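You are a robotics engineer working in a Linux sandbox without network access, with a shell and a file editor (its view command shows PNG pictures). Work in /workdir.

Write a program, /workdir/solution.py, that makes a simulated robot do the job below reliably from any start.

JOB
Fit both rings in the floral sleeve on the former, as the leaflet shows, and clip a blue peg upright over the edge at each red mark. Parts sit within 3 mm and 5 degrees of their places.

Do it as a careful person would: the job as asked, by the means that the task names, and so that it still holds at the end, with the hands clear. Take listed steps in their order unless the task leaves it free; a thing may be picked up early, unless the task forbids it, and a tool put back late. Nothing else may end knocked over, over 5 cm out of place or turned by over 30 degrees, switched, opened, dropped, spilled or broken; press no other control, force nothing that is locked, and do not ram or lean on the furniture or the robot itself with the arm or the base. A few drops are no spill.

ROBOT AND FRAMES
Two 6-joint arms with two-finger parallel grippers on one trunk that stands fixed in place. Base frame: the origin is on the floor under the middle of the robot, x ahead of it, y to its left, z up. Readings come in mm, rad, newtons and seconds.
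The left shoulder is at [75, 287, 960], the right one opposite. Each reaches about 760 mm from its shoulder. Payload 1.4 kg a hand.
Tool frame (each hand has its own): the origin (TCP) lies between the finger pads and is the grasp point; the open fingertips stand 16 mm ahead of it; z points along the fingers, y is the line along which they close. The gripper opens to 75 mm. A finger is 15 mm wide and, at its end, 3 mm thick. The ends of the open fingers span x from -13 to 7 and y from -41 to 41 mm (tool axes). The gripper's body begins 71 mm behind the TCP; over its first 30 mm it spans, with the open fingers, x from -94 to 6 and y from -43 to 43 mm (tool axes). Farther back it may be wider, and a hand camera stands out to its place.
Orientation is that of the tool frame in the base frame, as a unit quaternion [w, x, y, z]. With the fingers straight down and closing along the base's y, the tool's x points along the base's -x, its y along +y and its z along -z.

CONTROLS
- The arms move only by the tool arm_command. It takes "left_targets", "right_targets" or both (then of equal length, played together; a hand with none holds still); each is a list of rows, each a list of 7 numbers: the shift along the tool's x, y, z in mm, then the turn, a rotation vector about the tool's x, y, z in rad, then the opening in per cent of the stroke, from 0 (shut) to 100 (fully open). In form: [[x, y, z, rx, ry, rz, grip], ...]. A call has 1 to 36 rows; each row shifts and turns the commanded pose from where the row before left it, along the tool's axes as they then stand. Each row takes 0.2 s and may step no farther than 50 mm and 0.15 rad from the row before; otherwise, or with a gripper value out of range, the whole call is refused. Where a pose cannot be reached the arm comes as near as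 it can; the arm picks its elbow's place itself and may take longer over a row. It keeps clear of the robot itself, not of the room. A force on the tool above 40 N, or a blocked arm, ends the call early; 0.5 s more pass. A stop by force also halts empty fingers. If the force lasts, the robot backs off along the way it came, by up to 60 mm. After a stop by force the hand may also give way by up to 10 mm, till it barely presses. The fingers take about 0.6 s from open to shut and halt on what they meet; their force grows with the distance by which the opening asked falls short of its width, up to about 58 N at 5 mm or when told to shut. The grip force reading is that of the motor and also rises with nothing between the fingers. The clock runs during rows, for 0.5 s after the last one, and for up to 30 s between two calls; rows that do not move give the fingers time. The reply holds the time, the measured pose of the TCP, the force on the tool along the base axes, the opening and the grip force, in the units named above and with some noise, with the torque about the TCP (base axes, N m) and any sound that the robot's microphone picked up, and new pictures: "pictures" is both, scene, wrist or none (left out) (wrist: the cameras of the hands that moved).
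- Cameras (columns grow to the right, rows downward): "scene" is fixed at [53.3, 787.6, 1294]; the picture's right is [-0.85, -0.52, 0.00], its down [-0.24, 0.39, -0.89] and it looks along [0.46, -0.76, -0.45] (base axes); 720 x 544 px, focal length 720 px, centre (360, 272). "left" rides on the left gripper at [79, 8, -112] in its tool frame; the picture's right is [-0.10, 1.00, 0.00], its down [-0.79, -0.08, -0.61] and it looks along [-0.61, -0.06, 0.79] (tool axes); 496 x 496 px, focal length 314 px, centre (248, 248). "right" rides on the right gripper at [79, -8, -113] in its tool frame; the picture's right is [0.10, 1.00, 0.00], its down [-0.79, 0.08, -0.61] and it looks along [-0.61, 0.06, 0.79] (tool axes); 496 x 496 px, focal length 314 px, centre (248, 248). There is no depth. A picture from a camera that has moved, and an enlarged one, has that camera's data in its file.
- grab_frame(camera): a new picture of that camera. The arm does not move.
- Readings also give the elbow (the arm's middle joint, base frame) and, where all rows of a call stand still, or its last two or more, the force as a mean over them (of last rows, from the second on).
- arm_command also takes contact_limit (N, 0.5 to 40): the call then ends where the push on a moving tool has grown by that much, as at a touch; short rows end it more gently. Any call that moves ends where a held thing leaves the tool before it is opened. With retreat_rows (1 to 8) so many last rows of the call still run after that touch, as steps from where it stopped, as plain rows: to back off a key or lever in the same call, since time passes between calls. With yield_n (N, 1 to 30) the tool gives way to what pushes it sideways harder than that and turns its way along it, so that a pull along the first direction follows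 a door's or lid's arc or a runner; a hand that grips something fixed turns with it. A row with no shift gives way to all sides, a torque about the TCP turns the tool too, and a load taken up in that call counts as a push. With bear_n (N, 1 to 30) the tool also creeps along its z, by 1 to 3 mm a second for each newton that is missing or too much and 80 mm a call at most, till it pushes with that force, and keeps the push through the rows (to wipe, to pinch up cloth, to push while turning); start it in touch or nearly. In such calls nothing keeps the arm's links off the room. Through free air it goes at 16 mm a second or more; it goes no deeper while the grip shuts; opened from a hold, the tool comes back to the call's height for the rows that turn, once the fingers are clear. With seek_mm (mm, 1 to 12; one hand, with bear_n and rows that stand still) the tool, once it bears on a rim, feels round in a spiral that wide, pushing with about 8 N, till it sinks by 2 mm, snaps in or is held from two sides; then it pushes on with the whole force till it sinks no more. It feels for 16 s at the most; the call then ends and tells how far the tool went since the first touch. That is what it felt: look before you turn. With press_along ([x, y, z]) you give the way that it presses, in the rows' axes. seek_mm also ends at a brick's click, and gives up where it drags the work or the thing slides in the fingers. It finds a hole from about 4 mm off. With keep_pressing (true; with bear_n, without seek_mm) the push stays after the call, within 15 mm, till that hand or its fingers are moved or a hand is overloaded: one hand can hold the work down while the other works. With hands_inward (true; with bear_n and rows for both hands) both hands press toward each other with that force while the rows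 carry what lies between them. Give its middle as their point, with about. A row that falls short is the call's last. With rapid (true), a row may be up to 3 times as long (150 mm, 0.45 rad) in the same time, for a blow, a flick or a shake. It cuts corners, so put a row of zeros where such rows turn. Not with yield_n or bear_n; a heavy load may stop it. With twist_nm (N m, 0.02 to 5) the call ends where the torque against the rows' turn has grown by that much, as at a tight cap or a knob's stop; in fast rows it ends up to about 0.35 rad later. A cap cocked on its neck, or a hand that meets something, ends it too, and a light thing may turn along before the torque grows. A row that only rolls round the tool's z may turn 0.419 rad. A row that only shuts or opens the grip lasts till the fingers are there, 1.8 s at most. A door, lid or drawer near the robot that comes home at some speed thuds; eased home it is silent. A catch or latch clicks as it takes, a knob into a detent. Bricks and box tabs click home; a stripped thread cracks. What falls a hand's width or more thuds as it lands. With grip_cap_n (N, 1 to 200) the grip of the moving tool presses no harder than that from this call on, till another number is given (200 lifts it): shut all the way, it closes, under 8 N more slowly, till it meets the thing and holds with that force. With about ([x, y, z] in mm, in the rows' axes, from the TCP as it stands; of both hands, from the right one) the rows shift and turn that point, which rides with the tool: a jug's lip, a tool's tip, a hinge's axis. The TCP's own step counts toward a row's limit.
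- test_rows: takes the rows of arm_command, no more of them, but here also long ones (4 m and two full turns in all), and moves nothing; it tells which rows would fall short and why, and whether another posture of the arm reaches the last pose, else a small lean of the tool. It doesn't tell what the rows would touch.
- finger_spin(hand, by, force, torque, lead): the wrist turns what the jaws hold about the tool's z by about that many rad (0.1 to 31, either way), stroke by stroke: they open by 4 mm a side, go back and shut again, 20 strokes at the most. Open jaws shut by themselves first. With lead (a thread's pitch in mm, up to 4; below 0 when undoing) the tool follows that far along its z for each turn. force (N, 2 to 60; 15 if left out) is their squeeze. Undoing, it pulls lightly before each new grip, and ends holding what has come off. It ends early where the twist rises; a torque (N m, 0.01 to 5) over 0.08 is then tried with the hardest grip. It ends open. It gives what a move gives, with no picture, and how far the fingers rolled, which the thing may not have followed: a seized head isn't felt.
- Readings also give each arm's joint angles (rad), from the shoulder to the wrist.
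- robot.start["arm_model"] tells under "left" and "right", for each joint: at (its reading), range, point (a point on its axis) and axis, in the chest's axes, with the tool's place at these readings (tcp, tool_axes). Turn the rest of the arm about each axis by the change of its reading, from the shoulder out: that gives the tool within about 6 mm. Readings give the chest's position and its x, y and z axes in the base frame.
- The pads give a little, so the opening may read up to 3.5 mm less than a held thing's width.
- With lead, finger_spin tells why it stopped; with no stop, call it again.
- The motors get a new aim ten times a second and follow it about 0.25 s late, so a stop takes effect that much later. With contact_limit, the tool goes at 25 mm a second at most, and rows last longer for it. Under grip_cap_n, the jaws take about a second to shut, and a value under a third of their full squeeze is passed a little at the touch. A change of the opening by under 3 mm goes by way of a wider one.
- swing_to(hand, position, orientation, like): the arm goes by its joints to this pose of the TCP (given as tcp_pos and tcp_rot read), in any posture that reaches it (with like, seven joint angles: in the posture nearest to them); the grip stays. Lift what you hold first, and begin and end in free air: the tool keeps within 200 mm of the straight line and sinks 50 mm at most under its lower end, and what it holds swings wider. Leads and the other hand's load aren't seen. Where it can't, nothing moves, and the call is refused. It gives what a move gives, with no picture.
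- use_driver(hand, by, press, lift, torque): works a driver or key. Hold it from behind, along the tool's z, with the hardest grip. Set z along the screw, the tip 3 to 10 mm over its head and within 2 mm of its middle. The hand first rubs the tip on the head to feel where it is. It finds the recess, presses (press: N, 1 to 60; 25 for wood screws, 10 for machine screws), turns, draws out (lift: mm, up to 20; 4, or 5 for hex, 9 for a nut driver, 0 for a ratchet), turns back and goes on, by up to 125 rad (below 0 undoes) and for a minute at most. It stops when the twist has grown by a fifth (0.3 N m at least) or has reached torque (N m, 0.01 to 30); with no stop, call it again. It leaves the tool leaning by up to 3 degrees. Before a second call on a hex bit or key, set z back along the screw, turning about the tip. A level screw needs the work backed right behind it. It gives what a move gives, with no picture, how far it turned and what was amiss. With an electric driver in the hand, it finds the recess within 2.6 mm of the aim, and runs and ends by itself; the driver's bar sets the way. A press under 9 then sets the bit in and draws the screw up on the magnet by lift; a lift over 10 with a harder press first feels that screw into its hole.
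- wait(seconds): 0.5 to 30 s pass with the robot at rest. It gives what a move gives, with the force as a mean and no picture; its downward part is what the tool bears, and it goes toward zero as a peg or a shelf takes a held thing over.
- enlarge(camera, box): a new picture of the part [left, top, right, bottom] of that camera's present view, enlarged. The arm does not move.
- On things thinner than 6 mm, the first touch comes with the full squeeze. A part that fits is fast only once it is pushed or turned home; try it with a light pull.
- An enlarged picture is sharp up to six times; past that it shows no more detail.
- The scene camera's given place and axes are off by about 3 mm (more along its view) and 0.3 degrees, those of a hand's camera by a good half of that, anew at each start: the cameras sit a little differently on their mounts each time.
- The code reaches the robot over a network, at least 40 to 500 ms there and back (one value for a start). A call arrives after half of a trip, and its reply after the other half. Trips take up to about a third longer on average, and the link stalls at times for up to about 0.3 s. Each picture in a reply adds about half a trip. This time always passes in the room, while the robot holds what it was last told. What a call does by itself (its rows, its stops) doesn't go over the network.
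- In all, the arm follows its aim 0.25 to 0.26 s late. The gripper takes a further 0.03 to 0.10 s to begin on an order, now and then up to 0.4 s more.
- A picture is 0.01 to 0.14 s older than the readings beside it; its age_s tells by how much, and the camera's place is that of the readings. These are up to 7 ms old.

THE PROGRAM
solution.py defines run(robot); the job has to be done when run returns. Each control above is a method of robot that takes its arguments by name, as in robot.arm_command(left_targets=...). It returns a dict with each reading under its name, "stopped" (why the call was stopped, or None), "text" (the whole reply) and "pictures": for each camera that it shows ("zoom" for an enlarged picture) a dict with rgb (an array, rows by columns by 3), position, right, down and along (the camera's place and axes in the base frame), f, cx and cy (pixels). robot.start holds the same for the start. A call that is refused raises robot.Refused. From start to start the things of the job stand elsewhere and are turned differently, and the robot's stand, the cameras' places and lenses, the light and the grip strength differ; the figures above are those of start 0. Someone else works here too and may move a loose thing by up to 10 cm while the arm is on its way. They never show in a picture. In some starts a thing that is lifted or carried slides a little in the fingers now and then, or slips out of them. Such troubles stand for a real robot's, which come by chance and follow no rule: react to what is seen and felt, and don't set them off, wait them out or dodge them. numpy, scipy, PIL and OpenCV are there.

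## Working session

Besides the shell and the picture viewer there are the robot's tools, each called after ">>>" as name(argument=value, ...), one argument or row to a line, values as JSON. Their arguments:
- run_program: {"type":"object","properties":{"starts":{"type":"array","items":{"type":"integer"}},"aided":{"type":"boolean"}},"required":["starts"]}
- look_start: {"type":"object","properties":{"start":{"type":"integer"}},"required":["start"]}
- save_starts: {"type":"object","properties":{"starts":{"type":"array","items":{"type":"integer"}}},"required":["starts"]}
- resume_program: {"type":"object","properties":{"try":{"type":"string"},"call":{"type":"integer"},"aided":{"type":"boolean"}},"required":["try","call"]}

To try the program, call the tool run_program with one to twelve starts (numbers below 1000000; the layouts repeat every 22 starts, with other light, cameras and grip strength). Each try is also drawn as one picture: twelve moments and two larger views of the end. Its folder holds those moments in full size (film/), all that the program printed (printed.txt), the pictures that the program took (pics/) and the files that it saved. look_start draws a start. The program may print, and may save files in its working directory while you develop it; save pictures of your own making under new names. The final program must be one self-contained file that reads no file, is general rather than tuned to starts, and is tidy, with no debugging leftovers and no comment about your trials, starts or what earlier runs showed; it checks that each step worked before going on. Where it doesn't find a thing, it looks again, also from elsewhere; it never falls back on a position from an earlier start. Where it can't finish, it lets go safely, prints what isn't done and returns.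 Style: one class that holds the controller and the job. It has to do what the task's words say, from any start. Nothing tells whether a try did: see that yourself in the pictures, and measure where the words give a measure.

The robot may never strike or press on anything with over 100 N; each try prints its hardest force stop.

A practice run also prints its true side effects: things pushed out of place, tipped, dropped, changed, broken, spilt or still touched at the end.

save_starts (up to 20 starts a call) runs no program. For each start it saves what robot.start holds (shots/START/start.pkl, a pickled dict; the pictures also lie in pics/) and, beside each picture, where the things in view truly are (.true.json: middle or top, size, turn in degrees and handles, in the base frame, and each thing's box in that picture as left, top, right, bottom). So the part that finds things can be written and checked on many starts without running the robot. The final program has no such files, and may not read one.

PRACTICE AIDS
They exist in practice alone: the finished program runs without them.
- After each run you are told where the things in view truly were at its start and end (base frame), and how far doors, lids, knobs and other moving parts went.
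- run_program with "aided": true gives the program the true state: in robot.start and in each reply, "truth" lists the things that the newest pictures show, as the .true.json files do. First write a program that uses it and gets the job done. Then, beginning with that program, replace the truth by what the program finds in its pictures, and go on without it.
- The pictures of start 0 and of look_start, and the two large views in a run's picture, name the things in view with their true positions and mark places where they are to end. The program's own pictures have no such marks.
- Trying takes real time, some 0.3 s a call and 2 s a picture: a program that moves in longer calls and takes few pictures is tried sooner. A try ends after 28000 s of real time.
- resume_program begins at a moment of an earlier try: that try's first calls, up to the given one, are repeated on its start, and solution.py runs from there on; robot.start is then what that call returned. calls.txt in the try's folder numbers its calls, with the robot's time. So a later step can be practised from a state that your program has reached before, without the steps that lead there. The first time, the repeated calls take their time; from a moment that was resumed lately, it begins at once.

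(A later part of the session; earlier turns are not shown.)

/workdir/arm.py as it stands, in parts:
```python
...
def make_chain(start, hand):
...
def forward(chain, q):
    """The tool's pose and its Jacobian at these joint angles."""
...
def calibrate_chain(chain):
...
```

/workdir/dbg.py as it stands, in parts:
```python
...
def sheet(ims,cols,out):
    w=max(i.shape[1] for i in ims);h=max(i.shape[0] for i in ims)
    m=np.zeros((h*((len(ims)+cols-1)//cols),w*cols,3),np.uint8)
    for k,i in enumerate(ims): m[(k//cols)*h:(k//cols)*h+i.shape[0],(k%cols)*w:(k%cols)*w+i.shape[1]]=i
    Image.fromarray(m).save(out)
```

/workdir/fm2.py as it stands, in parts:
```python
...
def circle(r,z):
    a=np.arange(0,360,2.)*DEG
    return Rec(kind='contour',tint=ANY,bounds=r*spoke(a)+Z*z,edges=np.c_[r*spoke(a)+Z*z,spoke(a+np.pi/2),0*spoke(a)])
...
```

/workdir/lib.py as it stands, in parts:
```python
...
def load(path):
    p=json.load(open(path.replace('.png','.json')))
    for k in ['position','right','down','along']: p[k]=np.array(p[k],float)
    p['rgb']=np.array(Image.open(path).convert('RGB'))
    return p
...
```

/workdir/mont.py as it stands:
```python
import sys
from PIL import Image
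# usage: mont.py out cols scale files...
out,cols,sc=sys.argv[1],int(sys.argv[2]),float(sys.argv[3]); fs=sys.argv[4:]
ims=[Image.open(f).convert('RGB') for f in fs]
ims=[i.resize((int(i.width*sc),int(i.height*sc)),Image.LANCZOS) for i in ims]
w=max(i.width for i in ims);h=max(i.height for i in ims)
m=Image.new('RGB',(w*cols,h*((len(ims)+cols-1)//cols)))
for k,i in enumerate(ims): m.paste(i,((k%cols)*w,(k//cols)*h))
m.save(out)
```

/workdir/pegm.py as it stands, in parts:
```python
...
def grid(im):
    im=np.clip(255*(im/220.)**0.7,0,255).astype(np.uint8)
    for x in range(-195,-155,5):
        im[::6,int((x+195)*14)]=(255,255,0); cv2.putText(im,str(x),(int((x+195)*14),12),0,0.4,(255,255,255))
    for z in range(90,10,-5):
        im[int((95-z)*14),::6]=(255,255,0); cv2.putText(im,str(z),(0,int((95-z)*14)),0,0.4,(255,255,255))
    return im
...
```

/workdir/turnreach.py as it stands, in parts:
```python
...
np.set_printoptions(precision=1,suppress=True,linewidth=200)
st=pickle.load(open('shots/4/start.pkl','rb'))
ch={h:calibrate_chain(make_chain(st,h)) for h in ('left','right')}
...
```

```bash
cd /workdir; grep -v "^\[[0-9]* t[0-9]*\]     s " runs/014_start4/log.txt | cut -c1-200
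```

```text
[123 t199] UNREACH right [[-6.43, 0.21]]
[127 t200]   L1r sc0.61 [ 2.4 -2.5 -0.9][-0.3  0.1 -0.1] board:223/0.73 former:184/0.80 sleeve:130/0.90 spoked:248/0.86
[129 t204]    settled 2 [-0.7 -0.1 -1.8] [-0.1  0.   0. ]
[132 t208]    settled 2 [ 0.2  1.6 -2.2] [ 0.5 -0.3 -0.2]
[133 t209] grip 3.2 57.8
[133 t209] pinch error [0.6  1.54 1.25] [ 0.32 -0.36  0.2 ]
[134 t212] turned [-0.96  2.04  0.76] [ 0.24 -0.4   0.72] [-4.7, -4.0, 0.0] [-0.06, 0.09, 0.08]
[135 t212]   L2l sc0.70 [-0.6  0.2  0. ][-0.   0.   0.1] board:144/0.92 former:154/0.89 sleeve:181/0.97 spoked:85/0.68
[135 t212] placed spoked [-1.43 -0.52 -0.28] 0.44 85 0.68
[135 t212] placed sleeve [-1.71 -0.51  1.25] 0.24 181 0.97
[138 t217]   L3l sc0.50 [-0.6 -0.4  0.1][ 0.  -0.1  0. ] board:142/0.98 former:316/0.66 sleeve:269/0.99 spoked:314/0.19
[138 t217] former [ 0.76  0.81 -0.22] -40.09 -39.2
[138 t217] placed spoked [-1.41 -0.56 -0.23] 0.44 314 0.19
[138 t217] placed sleeve [-1.88  0.54  1.18] 0.37 269 0.99
[138 t217] === saved turn0
[138 t217] tilt 41.0
[140 t224]   L4r sc0.51 [-3.3  2.8  2. ][-0.1 -0.8  0.5] board:46/0.78
[142 t228]    settled 2 [1.7 0.2 1.4] [-0.1 -0.1 -0.1]
[146 t232]    settled 3 [ 1.2 -0.1  0.6] [-0.1  0.6  0.1]
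[147 t232]   L5r sc0.51 [-0.1  0.3  1. ][ 0.1 -0.2 -0.1] board:47/0.79
[148 t235] grip 6.2 57.8
[150 t236]   L6r sc0.42 [ 0.1  0.1 -0.3][-0.1  0.  -0.1] board:35/0.69
[150 t236]   L6r sc0.54 [ 0.5 -0.1  0.9][ 0.3 -0.6 -0.6] load:75/0.68
[150 t236] hold [-0.21  1.12 18.16] [ 0.02 -0.19  0.5 ]
[151 t242] === saved picked
[153 t245]   L7r sc0.39 [ 1.3 -2.2 -0.8][-0.1 -0.  -0.4] board:194/0.90 former:154/0.23 sleeve:103/0.91 spoked:230/0.23
[153 t245]   L7r sc0.36 [ 0.7  0.4 -0.4][ 0.7 -1.2  0.6] load:103/0.49
[154 t245]   L8l sc0.48 [ 0.2 -0.3  0.3][ 0.1 -0.   0. ] board:53/1.00 former:249/0.62 sleeve:241/0.95 spoked:304/0.26
[154 t245]   L8l sc0.76 [-0.7 -2.8  0.2][-0.4 -0.3  0.7] load:64/0.95
[154 t245] peg error [-3.06 -2.33 -3.81] [ 0.24 -0.48 -0.92]
[158 t254]    settled 4 [ 0.  -0.2  0.5] [ 0.3 -0.5  0.8]
[159 t254]   L9l sc0.45 [ 0.3 -0.   0.2][ 0.1 -0.   0.1] board:51/1.00 former:252/0.60 sleeve:220/0.97 spoked:281/0.22
[159 t254]   L9l sc0.78 [-0.  -0.1  0.1][ 0.  -0.1 -0.2] load:62/0.95
[159 t254] peg error [-0.05 -0.42  0.24] [ 0.28 -0.51  1.25]
[161 t259]   L10r sc0.38 [ 0.1 -1.2 -0.6][-0.1  0.2 -0.3] board:186/0.88 former:262/0.32 sleeve:119/0.90 spoked:246/0.24
[161 t259]   L10r sc0.34 [ 0.4 -0.2  0.3][ 0.5  0.6 -0. ] load:97/0.43
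[162 t259]   L11l sc0.48 [ 0.2 -0.2  0.2][ 0.1 -0.1 -0.1] board:19/1.00 former:250/0.60 sleeve:196/0.96 spoked:224/0.28
[162 t259]   L11l sc0.79 [-0.9  0.2 -0.5][ 0.3  0.3 -0. ] load:59/0.98
[162 t259] peg error [-1.17 -1.93 -0.11] [0.01 0.07 0.97]
[163 t265]    settled 1 [-0.6 -0.5  0.6] [ 0.4 -0.3  0.4]
[166 t267]   L12r sc0.39 [ 0.7 -0.3 -0.1][-0.  -0.1 -0.1] board:99/1.00 former:117/0.32 sleeve:90/0.86 spoked:151/0.15 8:112/0.40
[167 t267]   L13l sc0.50 [ 0.  -0.   0.1][ 0.1 -0.  -0. ] board:45/0.98 former:245/0.62 sleeve:216/0.96 spoked:263/0.23 8:76/0.96
[167 t267] peg placed [ 0.54  0.43 -0.54] [-0.45  0.81 -0.5 ] 0.96
[167 t267] placed spoked [-1.31 -0.53 -0.15] 0.44 263 0.23
[167 t267] placed sleeve [-1.21  0.12  1.06] 0.55 216 0.96
[167 t267] === saved clipped
[170 t275]   L14r sc0.34 [0.4 1.2 0.1][-0.1 -0.2 -0. ] board:184/0.80 former:162/0.19 sleeve:106/0.85 spoked:220/0.25 8:93/0.31
[171 t278]    settled 1 [-0.3 -1.3  2.1] [ 0.  -0.3  0.2]
[173 t281]    settled 1 [0.1 0.1 0.3] [ 0.7 -0.6  0.5]
[174 t283] grip 13.0 25.9
[174 t283] pinch error [0.18 1.35 0.29] [ 0.25 -1.16 -0.42]
[175 t286] turned [0.93 2.6  0.75] [ 0.68 -0.43  0.83] [0.0, 0.0, 0.9] [0.02, -0.03, 0.04]
[176 t286]   L15l sc0.67 [-0.5  0.3  0.2][-0.  -0.   0.1] board:145/0.98 former:164/0.81 sleeve:171/0.89 spoked:90/0.44
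[176 t286] placed spoked [-1.13  0.23 -0.13] 0.44 90 0.44
[176 t286] placed sleeve [0.26 1.76 0.99] 0.75 171 0.89
[179 t291]   L16l sc0.49 [-0.4  0.3  0.2][-0.  -0.   0.1] board:146/0.95 former:360/0.57 sleeve:306/0.93 spoked:332/0.26 8:84/0.58
[179 t291] former [ 0.42  0.98 -0.24] -80.4 -77.95
[179 t291] placed spoked [-1.11  0.2  -0.21] 0.44 332 0.26
[179 t291] placed sleeve [0.1  1.7  1.02] 0.43 306 0.93
[180 t291]   L17r sc0.29 [-0.6 -1.   0.9][-0.1 -0.  -0.1] board:13/1.00 former:76/0.16 sleeve:61/0.85 spoked:129/0.19 8:110/0.37
[181 t291]   L18l sc0.43 [-0.3  0.2  0.2][ 0.  -0.1  0. ] board:31/1.00 former:295/0.46 sleeve:262/0.96 spoked:348/0.27 8:84/0.52
[181 t291] peg placed [-0.27  0.32 -0.27] [-0.91 -1.11 -0.19] 0.52
[181 t291] placed spoked [-1.11  0.2  -0.21] 0.44 348 0.27
[181 t291] placed sleeve [0.42 1.61 0.97] 0.4 262 0.96
[181 t291] === saved turned
[181 t291] tilt 41.0
[183 t303]   L19r sc0.51 [-0.3 -1.5 -0. ][ 0.1  0.1 -0.3] board:109/0.78
[187 t309]    settled 4 [1.9 0.2 0.7] [ 0.  -0.2  0. ]
[190 t312]    settled 2 [0.4 0.9 0.5] [-0.1  0.3 -0.2]
[191 t312]   L20r sc0.52 [ 0.2  0.6 -0.8][-0.1  0.   0.1] board:105/0.86
[192 t315] grip 6.7 58.0
[194 t316]   L21r sc0.49 [-0.1 -0.6 -0.3][ 0.1  0.  -0. ] board:87/0.74
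[194 t316]   L21r sc0.54 [ 1.1 -2.2  1.8][-3.7 -1.4 -0. ] load:78/0.67
[194 t316] hold [-0.28  0.92 17.2 ] [ 3.98 -0.23  0.63]
[195 t321] === saved picked
[195 t321] UNREACH right [[-2.84, 0.21], [2.73, 0.41]]
[197 t324]   L22r sc0.43 [ 4.3 -2.2  0.9][ 0.1 -0.2 -0.3] board:216/0.92 former:133/0.44 sleeve:105/0.89 spoked:219/0.28 8:72/0.40
[197 t324]   L22r sc0.31 [ 0.7 -0.5  0.1][-0.6 -0.3  0.2] load:105/0.37
[198 t324]   L23l sc0.46 [0.1 0.1 0. ][-0.  -0.1  0.1] board:66/1.00 former:328/0.51 sleeve:250/0.93 spoked:312/0.29 8:84/0.56
[198 t324]   L23l sc0.73 [-1.8 -2.   0. ][-2.8  2.5  0.9] load:64/0.97
[198 t324] peg error [-1.31 -1.75 -6.28] [-3.23  0.28 -1.09]
[203 t335]    settled 5 [-0.1 -1.6 -0.2] [-0.7  0.1 -0.6]
[204 t335]   L24l sc0.47 [0.2 0.  0.1][-0.  -0.1  0. ] board:57/1.00 former:318/0.53 sleeve:248/0.96 spoked:281/0.30 8:84/0.57
[204 t335]   L24l sc0.75 [0.  0.5 0. ][ 0.   0.1 -0.1] load:59/0.93
[204 t335] peg error [-0.17 -0.78 -0.34] [-0.8   0.26 -0.56]
[206 t340]   L25r sc0.42 [-0.9 -0.1 -0.1][-0.1  0.2  0.1] board:212/0.88 former:168/0.46 sleeve:118/0.86 spoked:227/0.24 8:61/0.48
[206 t340]   L25r sc0.38 [ 0.7 -0.5 -1.2][-0.5 -0.7  0.1] load:105/0.50
[207 t340]   L26l sc0.49 [0.1 0.1 0.1][ 0.  -0.1 -0. ] board:16/1.00 former:268/0.60 sleeve:207/0.91 spoked:177/0.32 8:84/0.58
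[207 t340]   L26l sc0.79 [-0.8  0.5 -0.4][0.3 0.4 0. ] load:57/1.00
[207 t340] peg error [-2.83 -2.98  1.68] [-1.    0.79 -0.69]
[208 t346]    settled 1 [ 0.3  0.9 -0.7] [ 0.1  0.1 -0. ]
[211 t348]   L27r sc0.40 [-0.2  0.1  0.1][ 0. -0. -0.] board:115/1.00 former:120/0.47 sleeve:86/0.81 spoked:163/0.23 8:68/0.41 7:112/0.38
[212 t348]   L28l sc0.50 [0.1 0.7 0.3][-0. -0.  0.] board:43/0.98 former:256/0.55 sleeve:228/0.93 spoked:226/0.31 8:84/0.52 7:68/0.94
[212 t348] peg placed [-0.08 -0.33  0.27] [-0.31 -1.3  -0.15] 0.94
[212 t348] placed spoked [-1.31 -0.07 -0.17] 0.44 226 0.31
[212 t348] placed sleeve [0.31 1.05 1.  ] 0.48 228 0.93
[212 t348] === saved clipped
[215 t356]   L29r sc0.42 [-0.1  0.1  0.1][-0.1 -0.1 -0.2] board:194/0.89 former:84/0.48 sleeve:105/0.83 spoked:186/0.32 8:39/0.49 7:83/0.29
[218 t362]    settled 3 [-0.3 -1.   1.1] [-0.4  0.1  0.1]
[221 t366]    settled 2 [-2.6  0.5  1.4] [-0.3 -0.4  0. ]
[222 t367] grip 12.9 27.2
[222 t367] pinch error [-1.51  2.35  3.22] [-0.27 -0.65 -0.01]
[223 t370] turned [-0.26  3.43  1.65] [ 0.47 -0.33  0.58] [-4.5, -2.9, 1.0] [0.0, -0.02, 0.02]
[224 t370]   L30l sc0.71 [-0.3  0.2  0. ][-0.  -0.   0.1] board:142/1.00 former:143/0.94 sleeve:167/0.95 spoked:79/0.39
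[224 t370] placed spoked [-1.07  1.13 -0.37] 0.44 79 0.39
[224 t370] placed sleeve [-0.26  1.89  0.84] 0.49 167 0.95
[227 t376]   L31l sc0.57 [-0.2  0.3  0.3][-0.  -0.   0.1] board:144/0.92 former:370/0.95 sleeve:273/0.95 spoked:335/0.27 8:62/0.44 7:84/0.58
[227 t376] former [ 0.63  0.92 -0.07] -120.98 -117.35
[227 t376] placed spoked [-1.07  1.11 -0.38] 0.44 335 0.27
[227 t376] placed sleeve [-0.5   1.97  1.01] 0.44 273 0.95
[228 t376]   L32r sc0.38 [-0.7  0.   0. ][-0.2 -0.1  0.1] board:15/1.00 former:59/0.80 sleeve:55/0.75 spoked:128/0.30 8:85/0.40 7:112/0.39
[229 t376]   L33l sc0.53 [-0.1  0.3  0.2][-0.  -0.1  0.1] board:31/1.00 former:309/0.94 sleeve:231/0.92 spoked:336/0.30 8:62/0.45 7:84/0.54
[229 t376] peg placed [-1.15  0.46 -0.91] [-0.56 -1.62  1.01] 0.54
[229 t376] placed spoked [-1.25  1.14 -0.44] 0.44 336 0.3
[229 t376] placed sleeve [-0.41  1.98  0.93] 0.39 231 0.92
[229 t376] === saved turned
```

View /workdir/runs/014_start4/film.png

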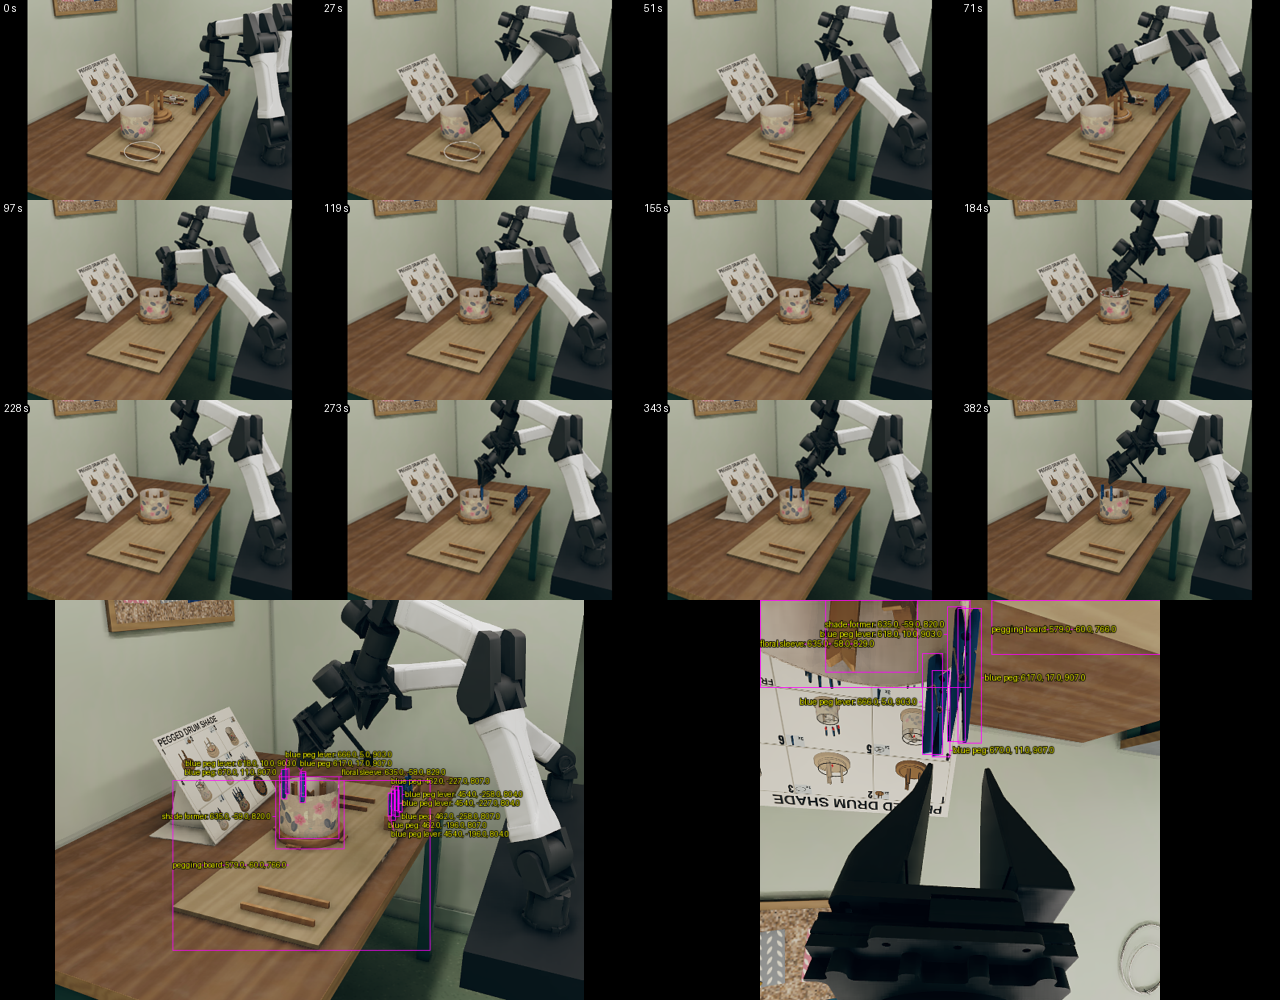

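```bash
cd /workdir/runs/014_start4 && python3 ../../mont.py /workdir/m0.png 4 0.95 L001_r.jpg L002_l.jpg L003_l.jpg L004_r.jpg L005_r.jpg L006_r.jpg L007_r.jpg L008_l.jpg L010_r.jpg L011_l.jpg L012_r.jpg L021_r.jpg
```

```text
(no output)
```

View /workdir/m0.png

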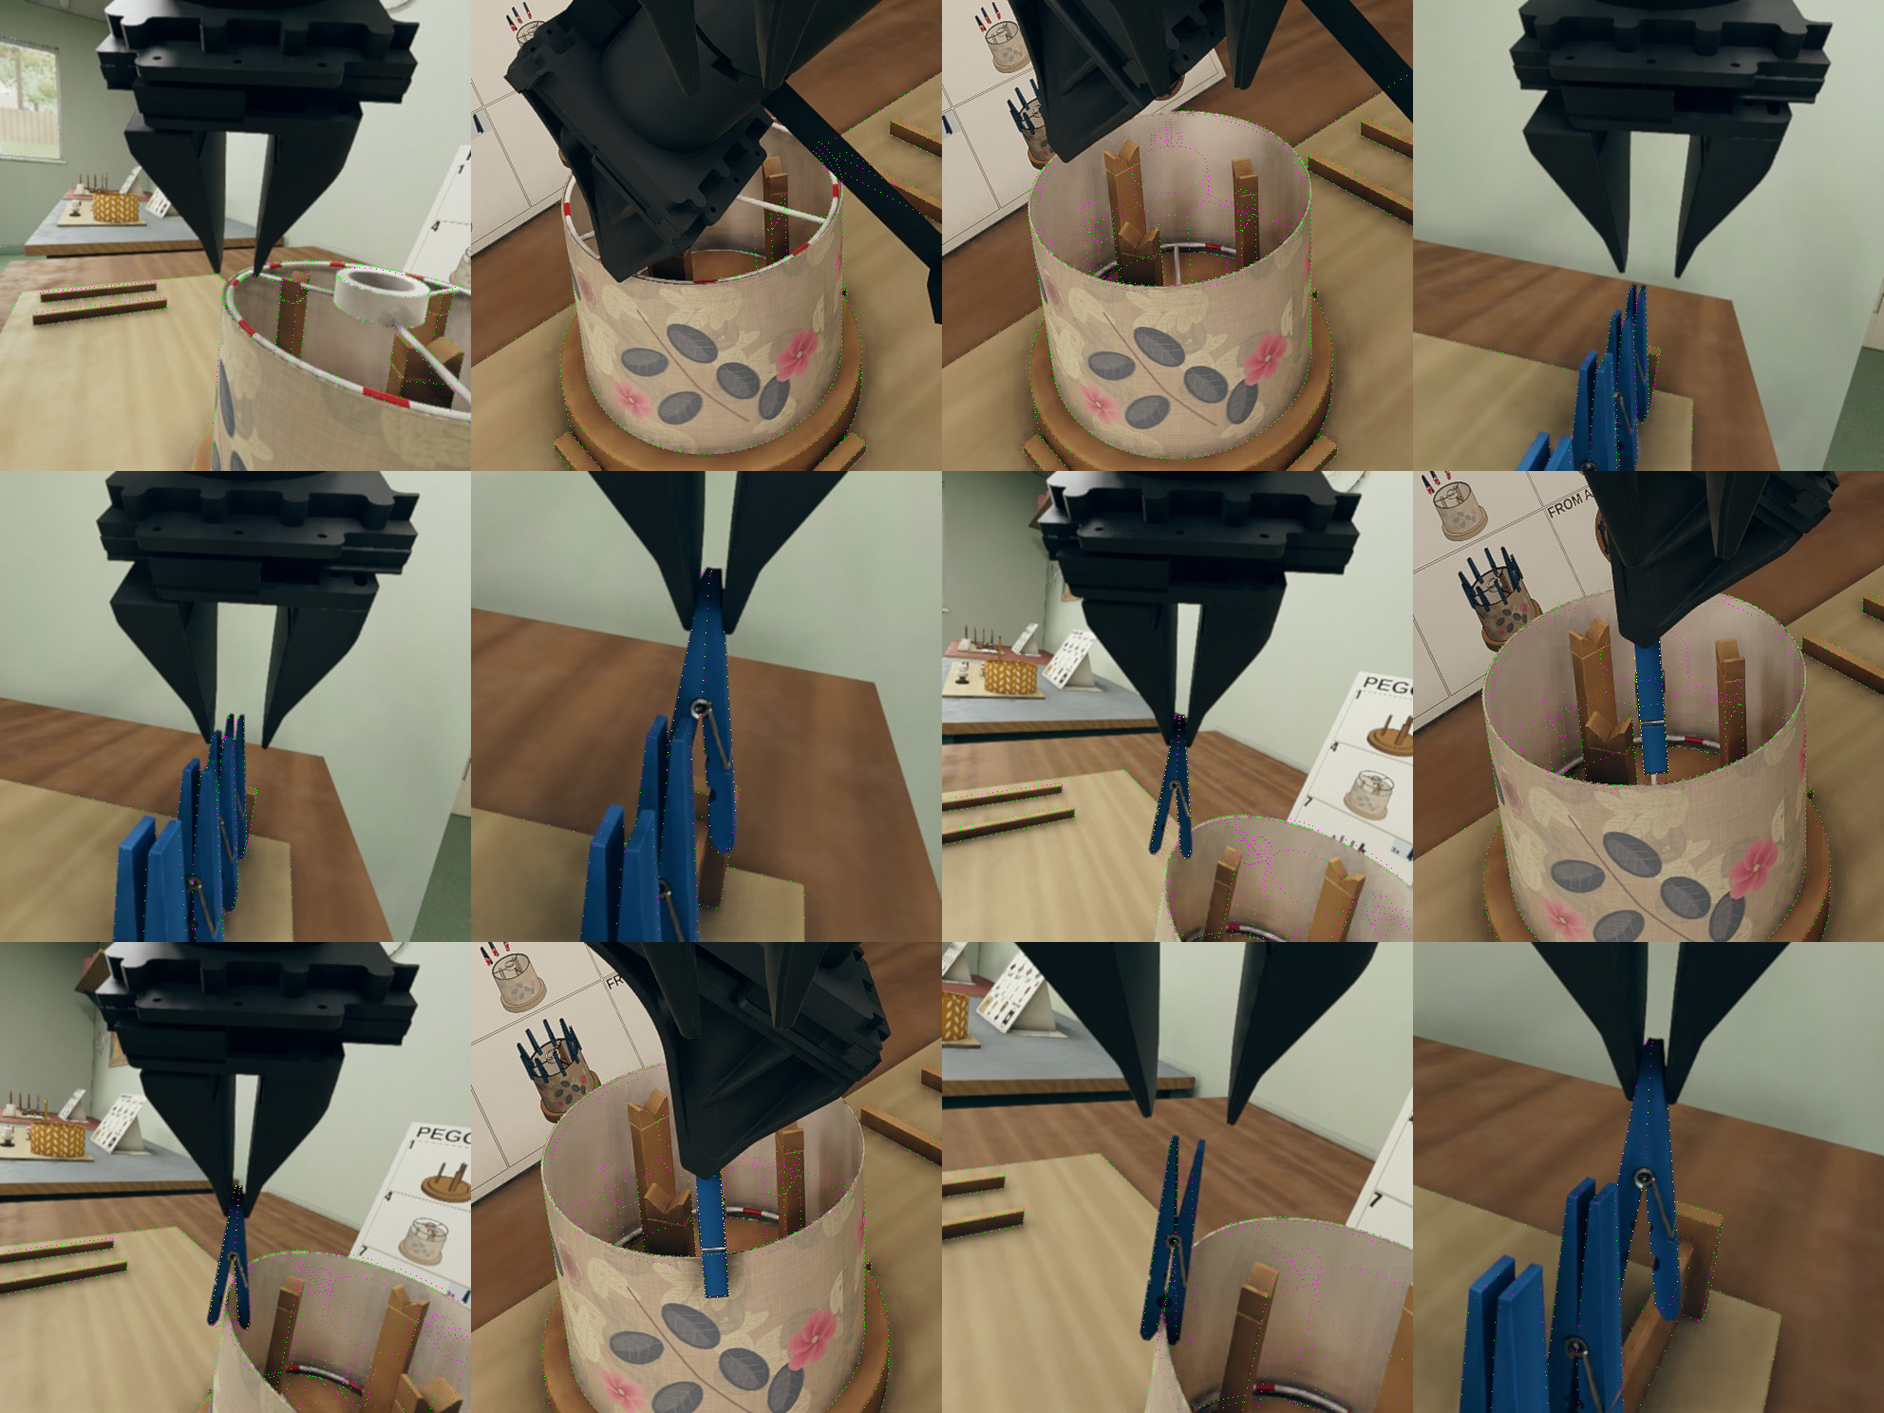

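```bash
cd /workdir && cat > fr.py <<'EOF'
from kit import *
import pickle,sys
import matplotlib; matplotlib.use('Agg'); import matplotlib.pyplot as plt
np.set_printoptions(precision=3,suppress=True,linewidth=200)
st=pickle.load(open('shots/4/start.pkl','rb')); ch=calibrate_chain(make_chain(st,'right'))
d=np.loadtxt('runs/014_start4/sends.txt'); d=d[d[:,1]==1]
aim,q,W=d[:,4:10],d[:,10:16],d[:,16:22]
tau=np.array([forward(ch,qq)[1].T@np.r_[w[:3]/1000,w[3:]] for qq,w in zip(q,W)])
e=aim-q; dq=np.r_[np.zeros((1,6)),np.diff(q,axis=0)]; da=np.r_[np.zeros((1,6)),np.diff(aim,axis=0)]
f,ax=plt.subplots(3,6,figsize=(20,11))
for i in range(6):
    ax[0,i].plot(e[:,i]*1000,-tau[:,i],'.'); ax[0,i].grid(); ax[0,i].set_title('j%d tau vs e slope %.1f'%(i+1,np.polyfit(e[:,i],-tau[:,i],1)[0]))
    ax[1,i].scatter(np.arcsinh(dq[:,i]*1000),e[:,i]*1000,c=d[:,0],s=14,cmap='jet'); ax[1,i].grid(); ax[1,i].set_title('e vs asinh dq')
    ax[2,i].plot(d[:,0],e[:,i]*1000,'.-'); ax[2,i].grid()
plt.tight_layout(); plt.savefig('m0.png',dpi=85)
EOF
python3 fr.py; grep "     s " runs/014_start4/log.txt | cut -c1-200 | head -60
```

```text
[128 t203]     s [ 2.1 -1.5  0.2 -0.5  0.1  0.3] [ 13.2  -6.4  10.1 -11.4  -4.4   1.5] [13.5 -6.  15.8 -9.1 -5.8  2.2]
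[129 t204]     s [-1.8 -0.1  0.5 -0.5  0.3 -0.2] [-11.7  -3.6   0.   -5.4   0.    0. ] [-7.1 -5.9 -2.5 -1.6  2.   1.9]
[131 t207]     s [ 0.9 -0.6 -2.5  0.1 -0.1  0.3] [ 0.   6.7  0.  -3.1 -9.2 -2.5] [ -2.8   0.3   2.3  -3.5 -10.1  -5.6]
[132 t208]     s [ 1.1 -0.6 -2.4  0.4 -0.  -0. ] [13.2  4.9  0.  -1.3  7.   3.1] [11.1  1.8 -0.4 -5.4  6.4  1.7]
[141 t226]     s [ 2.1 -1.6 -0.1 -0.   0.4 -0.1] [ -2.8  22.1 -28.4  11.    2.6   0. ] [ -3.8  23.3 -23.5  12.5   1.4  -0.3]
[142 t228]     s [ 1.2  0.1  0.4 -0.1 -0.1 -0. ] [  0.    1.7 -12.6   5.9  -1.8   0. ] [-0.1 -0.6 -3.7  1.4 -0.5 -1.9]
[144 t230]     s [ 1.8  0.1  2.7 -0.1 -0.   0.1] [  0.   -7.7   0.   -9.4  -2.5 -10.3] [-0.6 -3.1  0.1 -5.4 -1.2 -3.3]
[145 t231]     s [ 0.9  0.3  1.5 -0.1  0.2  0. ] [ 0.  -4.8  0.  -4.2 -3.2 -8.2] [  0.2 -10.2  -0.3 -14.5  -1.5 -10.1]
[146 t232]     s [-1.9  0.8 -2.5  0.1  0.9 -0.3] [ 0.   5.4  0.  11.1 -3.5  1.4] [ 1.8  4.8  3.5 12.6 -0.5 11.8]
[155 t251]     s [-4.5 -2.6 -1.4  0.2 -0.5 -0.5] [  0.    9.3   0.  -14.8  16.3  18.8] [ -0.8   5.2  11.3 -27.8  16.2  19.5]
[156 t252]     s [ 1.2  1.3  0.1  0.5 -0.6  0.3] [0.  0.  0.  4.3 0.  3.7] [ 2.5 -0.9  4.3 -3.3  0.2  1.6]
[157 t253]     s [ 0.1  1.5  0.4  0.5 -0.6  0.3] [ 0.  -2.5  0.   5.   2.   1.9] [  0.4  -1.2 -11.8   6.9   4.3   4.5]
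[158 t254]     s [ 1.6  1.8 -1.   0.7 -0.7  0.5] [0.  4.  0.  5.4 0.  2.2] [-1.1  2.3  5.3  2.1 -1.5 -0.1]
[163 t265]     s [-0.9 -1.6 -0.1  0.   0.   0.5] [  0.    0.    4.1 -11.6  -2.1 -13.7] [ -0.   -0.6   6.9 -11.8  -4.8 -11.5]
[171 t278]     s [-1.3 -1.4 -0.  -0.3  0.   0. ] [  0.    3.3   0.  -12.5   4.5   0. ] [ -2.2   0.5  12.1 -21.    5.2  -0.4]
[173 t281]     s [-1.2 -2.1  1.  -0.  -0.2  0.1] [  0.    1.8   0.  -16.    2.3   2.5] [  1.4   3.1  -1.4 -17.4   5.2   4.8]
[184 t305]     s [-0.5 -3.3  0.7 -0.2 -0.3 -0.3] [-7.4 -9.6  0.   3.5  5.8  0. ] [-15.1 -17.3  12.6   0.2  -0.1  -7.2]
[185 t306]     s [ 1.8  1.4  0.1 -0.2 -0.3  0.1] [ 14.4   1.5   0.  -12.8   5.1   1. ] [ 11.9   3.6  -0.1 -22.1   0.2  -1.9]
[186 t307]     s [-1.2 -0.6  0.1 -0.1  0.4 -0.3] [ 0.   0.   0.  10.7  5.   4. ] [3.6 4.9 0.2 8.4 5.8 2.2]
[187 t309]     s [-0.  -1.2  0.5  0.1 -0.1 -0.3] [-11.7  -6.4   0.    1.7   0.    2.2] [-9.6 -5.  -3.9 12.8  0.6  5.2]
[189 t311]     s [ 2.5  1.1  3.6 -0.  -0.5  0.2] [  0.  -11.2   0.  -11.4  -8.5  -7.4] [ -0.5  -3.4  -0.3  -8.9  -7.2 -10.2]
[190 t312]     s [ 1.1  0.8  2.5 -0.1 -0.2 -0.1] [ 0.  -8.2  0.  -2.3 -5.3  0. ] [ 0.5 -8.9  5.5 -8.7 -0.4  0.3]
[199 t331]     s [-2.4 -4.1 -2.2 -3.1  0.3 -0.6] [ -7.7 -25.3  75.  -61.8 -18.4   1.6] [ -5.6 -16.8  72.3 -52.4 -14.6   1.8]
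[200 t332]     s [-3.2 -2.1  1.4 -2.9  0.9 -0.7] [  0.  -42.2  70.7 -53.8   4.3   5.2] [ -3.3 -41.1  69.5 -45.9   7.6   5. ]
[201 t333]     s [ 1.  -3.7  0.2 -2.3  0.5 -0.4] [  0.  -29.   59.7 -50.1  -8.2   2.9] [ -1.3 -35.6  71.1 -50.1 -12.8  -0.1]
[202 t334]     s [-1.5 -2.7 -0.1 -1.4  0.5 -0.5] [  0.  -16.9  37.3 -35.6   0.    1.7] [  0.2 -12.7  28.2 -23.    0.1   0.4]
[203 t335]     s [-1.3 -1.9  0.  -1.   0.3 -0.5] [  0.  -13.8  29.4 -28.3   2.5   7. ] [ -0.4 -15.2  29.8 -23.1   4.2   1.5]
[208 t346]     s [-2.4 -2.4  1.8 -0.5  0.4 -0.3] [  0.    0.    0.  -15.8   7.8   4.3] [  0.5  -6.3  12.1 -30.2   7.8   7.3]
[216 t360]     s [-1.8 -0.7  1.3 -0.1 -0.1 -0.1] [-11.1   0.  -22.4  18.3  -3.9   1.3] [-14.    1.8  -2.8   6.2  -6.8   0.5]
[217 t361]     s [ 0.9 -2.8  1.5 -0.3  0.3  0.2] [ 13.8   0.  -23.4  12.4   2.7   0. ] [ 14.5   0.2 -10.9   5.1   3.2   4.6]
[218 t362]     s [-2.2 -0.2  0.9 -0.1  0.2 -0.1] [-12.7   0.  -14.2  10.6   0.   -3.3] [ -8.1   3.3 -20.8  20.9   4.1  -3. ]
[220 t364]     s [ 1.6 -1.7  0.5 -0.3  0.1  0.3] [13.5  0.   0.  -6.   0.  -1.8] [12.1  0.6  5.5 -8.5  0.1 -0.4]
[221 t366]     s [-1.1 -0.2  1.7 -0.2  0.  -0. ] [ 0.  -3.3  0.  -2.2  6.9  0. ] [ 4.7 -2.2 -0.3 -0.2  9.4 -1.3]Traceback (most recent call last):
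  File "/workdir/fr.py", line 3, in <module>
    import matplotlib; matplotlib.use('Agg'); import matplotlib.pyplot as plt
    ^^^^^^^^^^^^^^^^^
ModuleNotFoundError: No module named 'matplotlib'
```

View /workdir/m0.png

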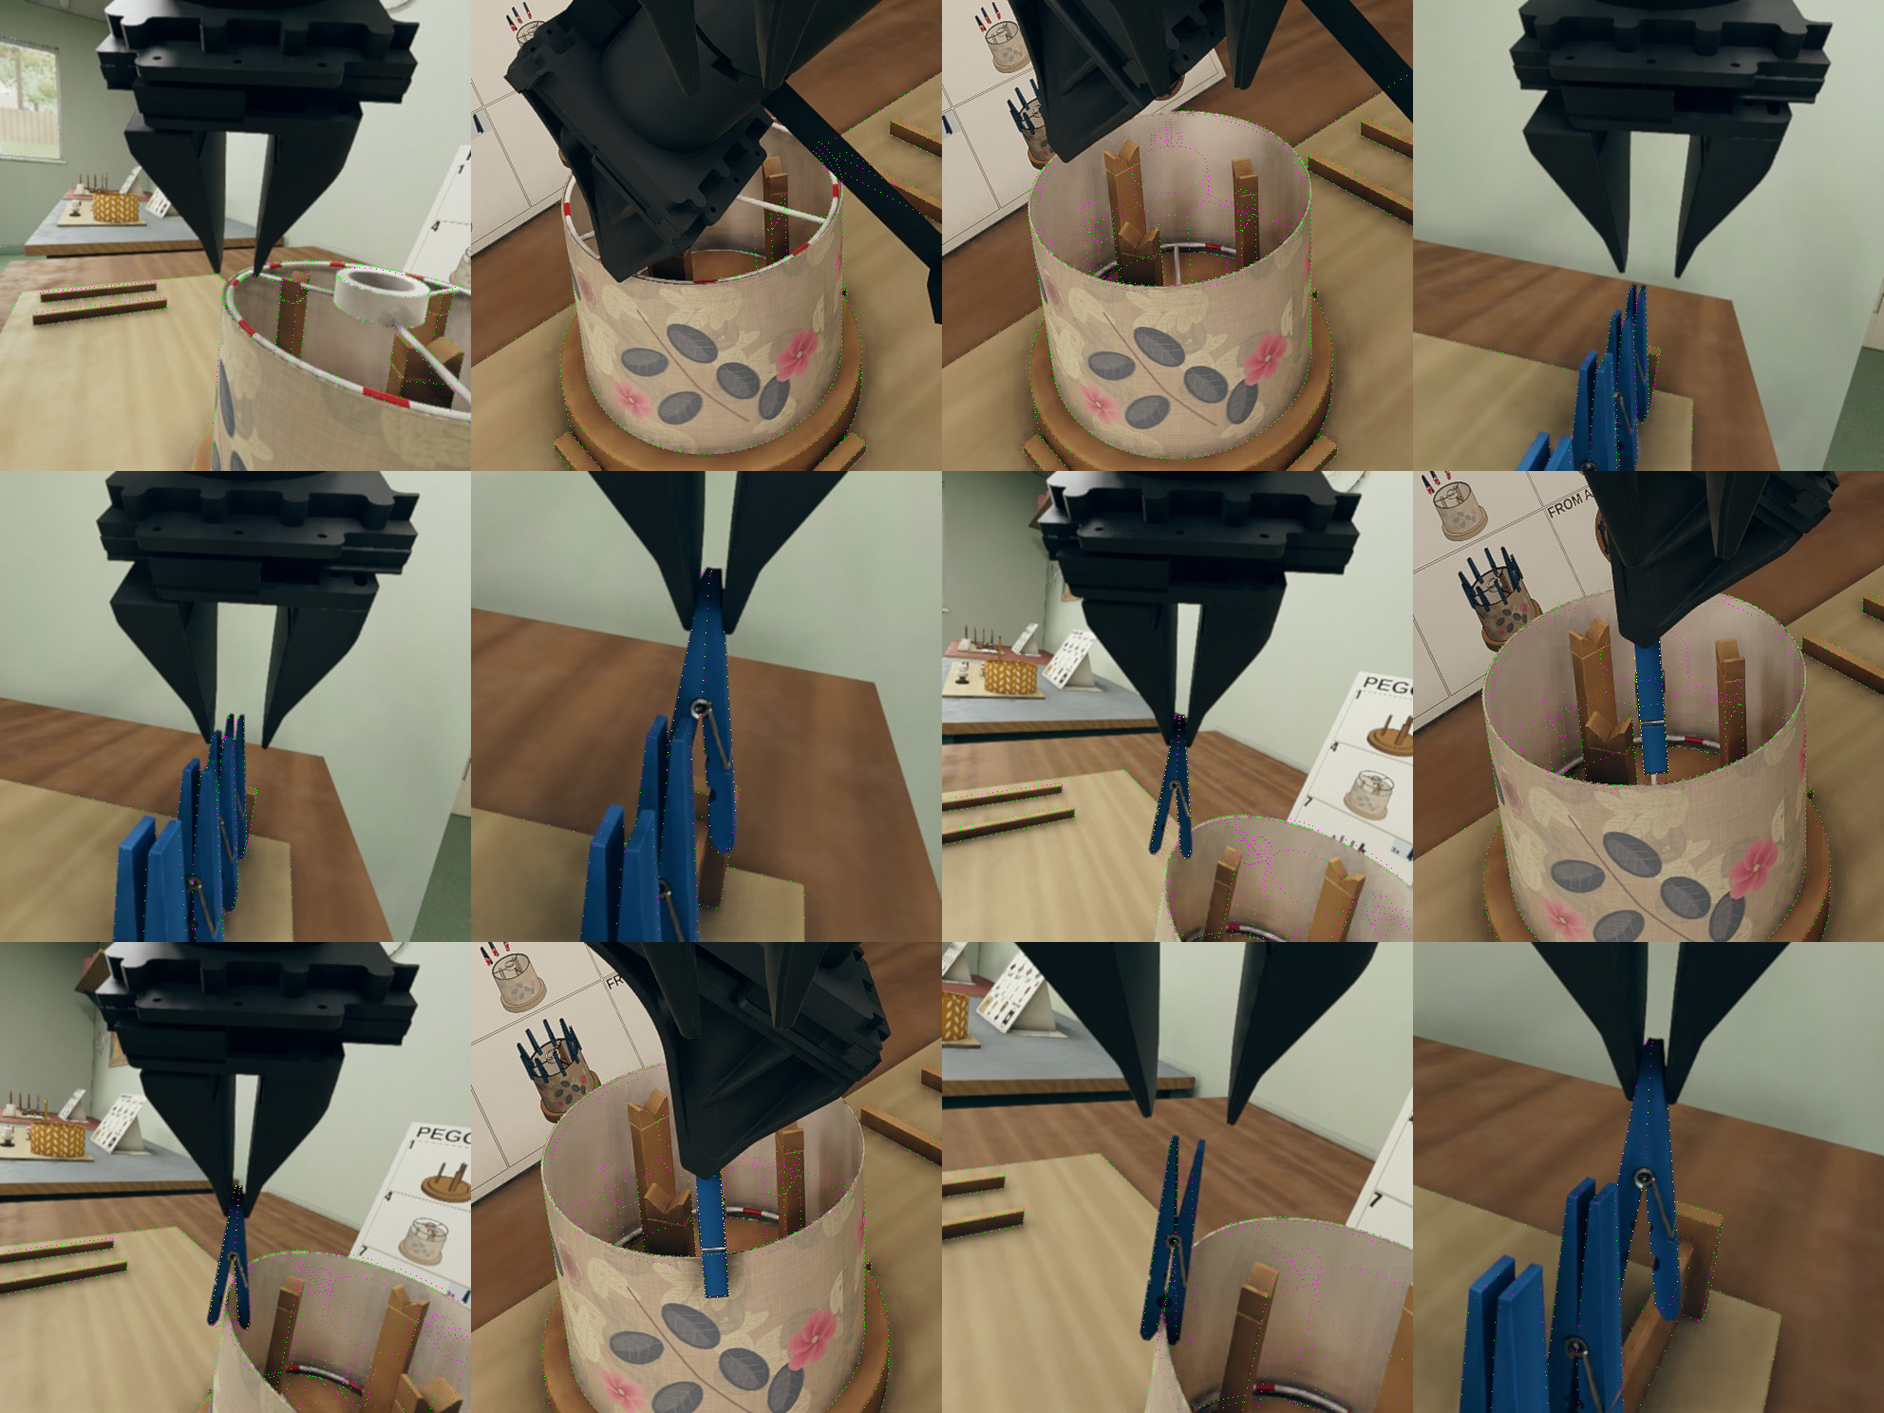

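```bash
cd /workdir && cat > plot.py <<'EOF'
import numpy as np, cv2
def panel(x,y,title='',c=None,line=False,size=(320,260),xl=None,yl=None):
    w,h=size; im=np.full((h,w,3),255,np.uint8); x=np.asarray(x,float); y=np.asarray(y,float)
    x0,x1=xl or (x.min(),x.max()+1e-9); y0,y1=yl or (y.min(),y.max()+1e-9)
    px=lambda v:(35+(v-x0)/(x1-x0)*(w-45)); py=lambda v:(h-20-(v-y0)/(y1-y0)*(h-40))
    def ticks(a,b):
        s=10**np.floor(np.log10((b-a)/3)); s*=[1,2,5][int(np.searchsorted([2,5],(b-a)/3/s))]; return np.arange(np.ceil(a/s)*s,b,s)
    for t in ticks(x0,x1): cv2.line(im,(int(px(t)),20),(int(px(t)),h-20),(215,)*3); cv2.putText(im,'%g'%round(t,4),(int(px(t))-8,h-6),0,0.35,(0,0,0))
    for t in ticks(y0,y1): cv2.line(im,(35,int(py(t))),(w-10,int(py(t))),(215,)*3); cv2.putText(im,'%g'%round(t,4),(2,int(py(t))+3),0,0.35,(0,0,0))
    cols=[(0,0,200)]*len(x) if c is None else cv2.applyColorMap(np.uint8(255*(c-np.min(c))/(np.ptp(c)+1e-9))[:,None],cv2.COLORMAP_JET)[:,0,::-1].tolist()
    P=np.c_[px(x),py(y)].astype(int)
    if line: cv2.polylines(im,[P],False,(150,150,150))
    for p,k in zip(P,cols): cv2.circle(im,tuple(map(int,p)),2,tuple(k),-1)
    cv2.putText(im,title,(35,13),0,0.42,(0,0,0)); return im
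EOF
python3 - <<'EOF'
s=open('/workdir/fr.py').read()
s=s.replace("import matplotlib; matplotlib.use('Agg'); import matplotlib.pyplot as plt","from plot import panel\nfrom dbg import sheet")
s=s[:s.index('f,ax=')]+'''
ims=[panel(e[:,i]*1000,-tau[:,i],'j%d tau vs e slope %.1f'%(i+1,np.polyfit(e[:,i],-tau[:,i],1)[0])) for i in range(6)]
ims+=[panel(np.arcsinh(dq[:,i]*1000),e[:,i]*1000,'e vs asinh dq',d[:,0]) for i in range(6)]
ims+=[panel(np.arcsinh(dq[:,i]*1000),-tau[:,i],'tau vs asinh dq',d[:,0]) for i in range(6)]
ims+=[panel(d[:,0],e[:,i]*1000,'e vs call',line=True) for i in range(6)]
sheet(ims,6,'m0.png')
'''
open('/workdir/fr.py','w').write(s)
EOF
python3 fr.py
```

```text
(no output)
```

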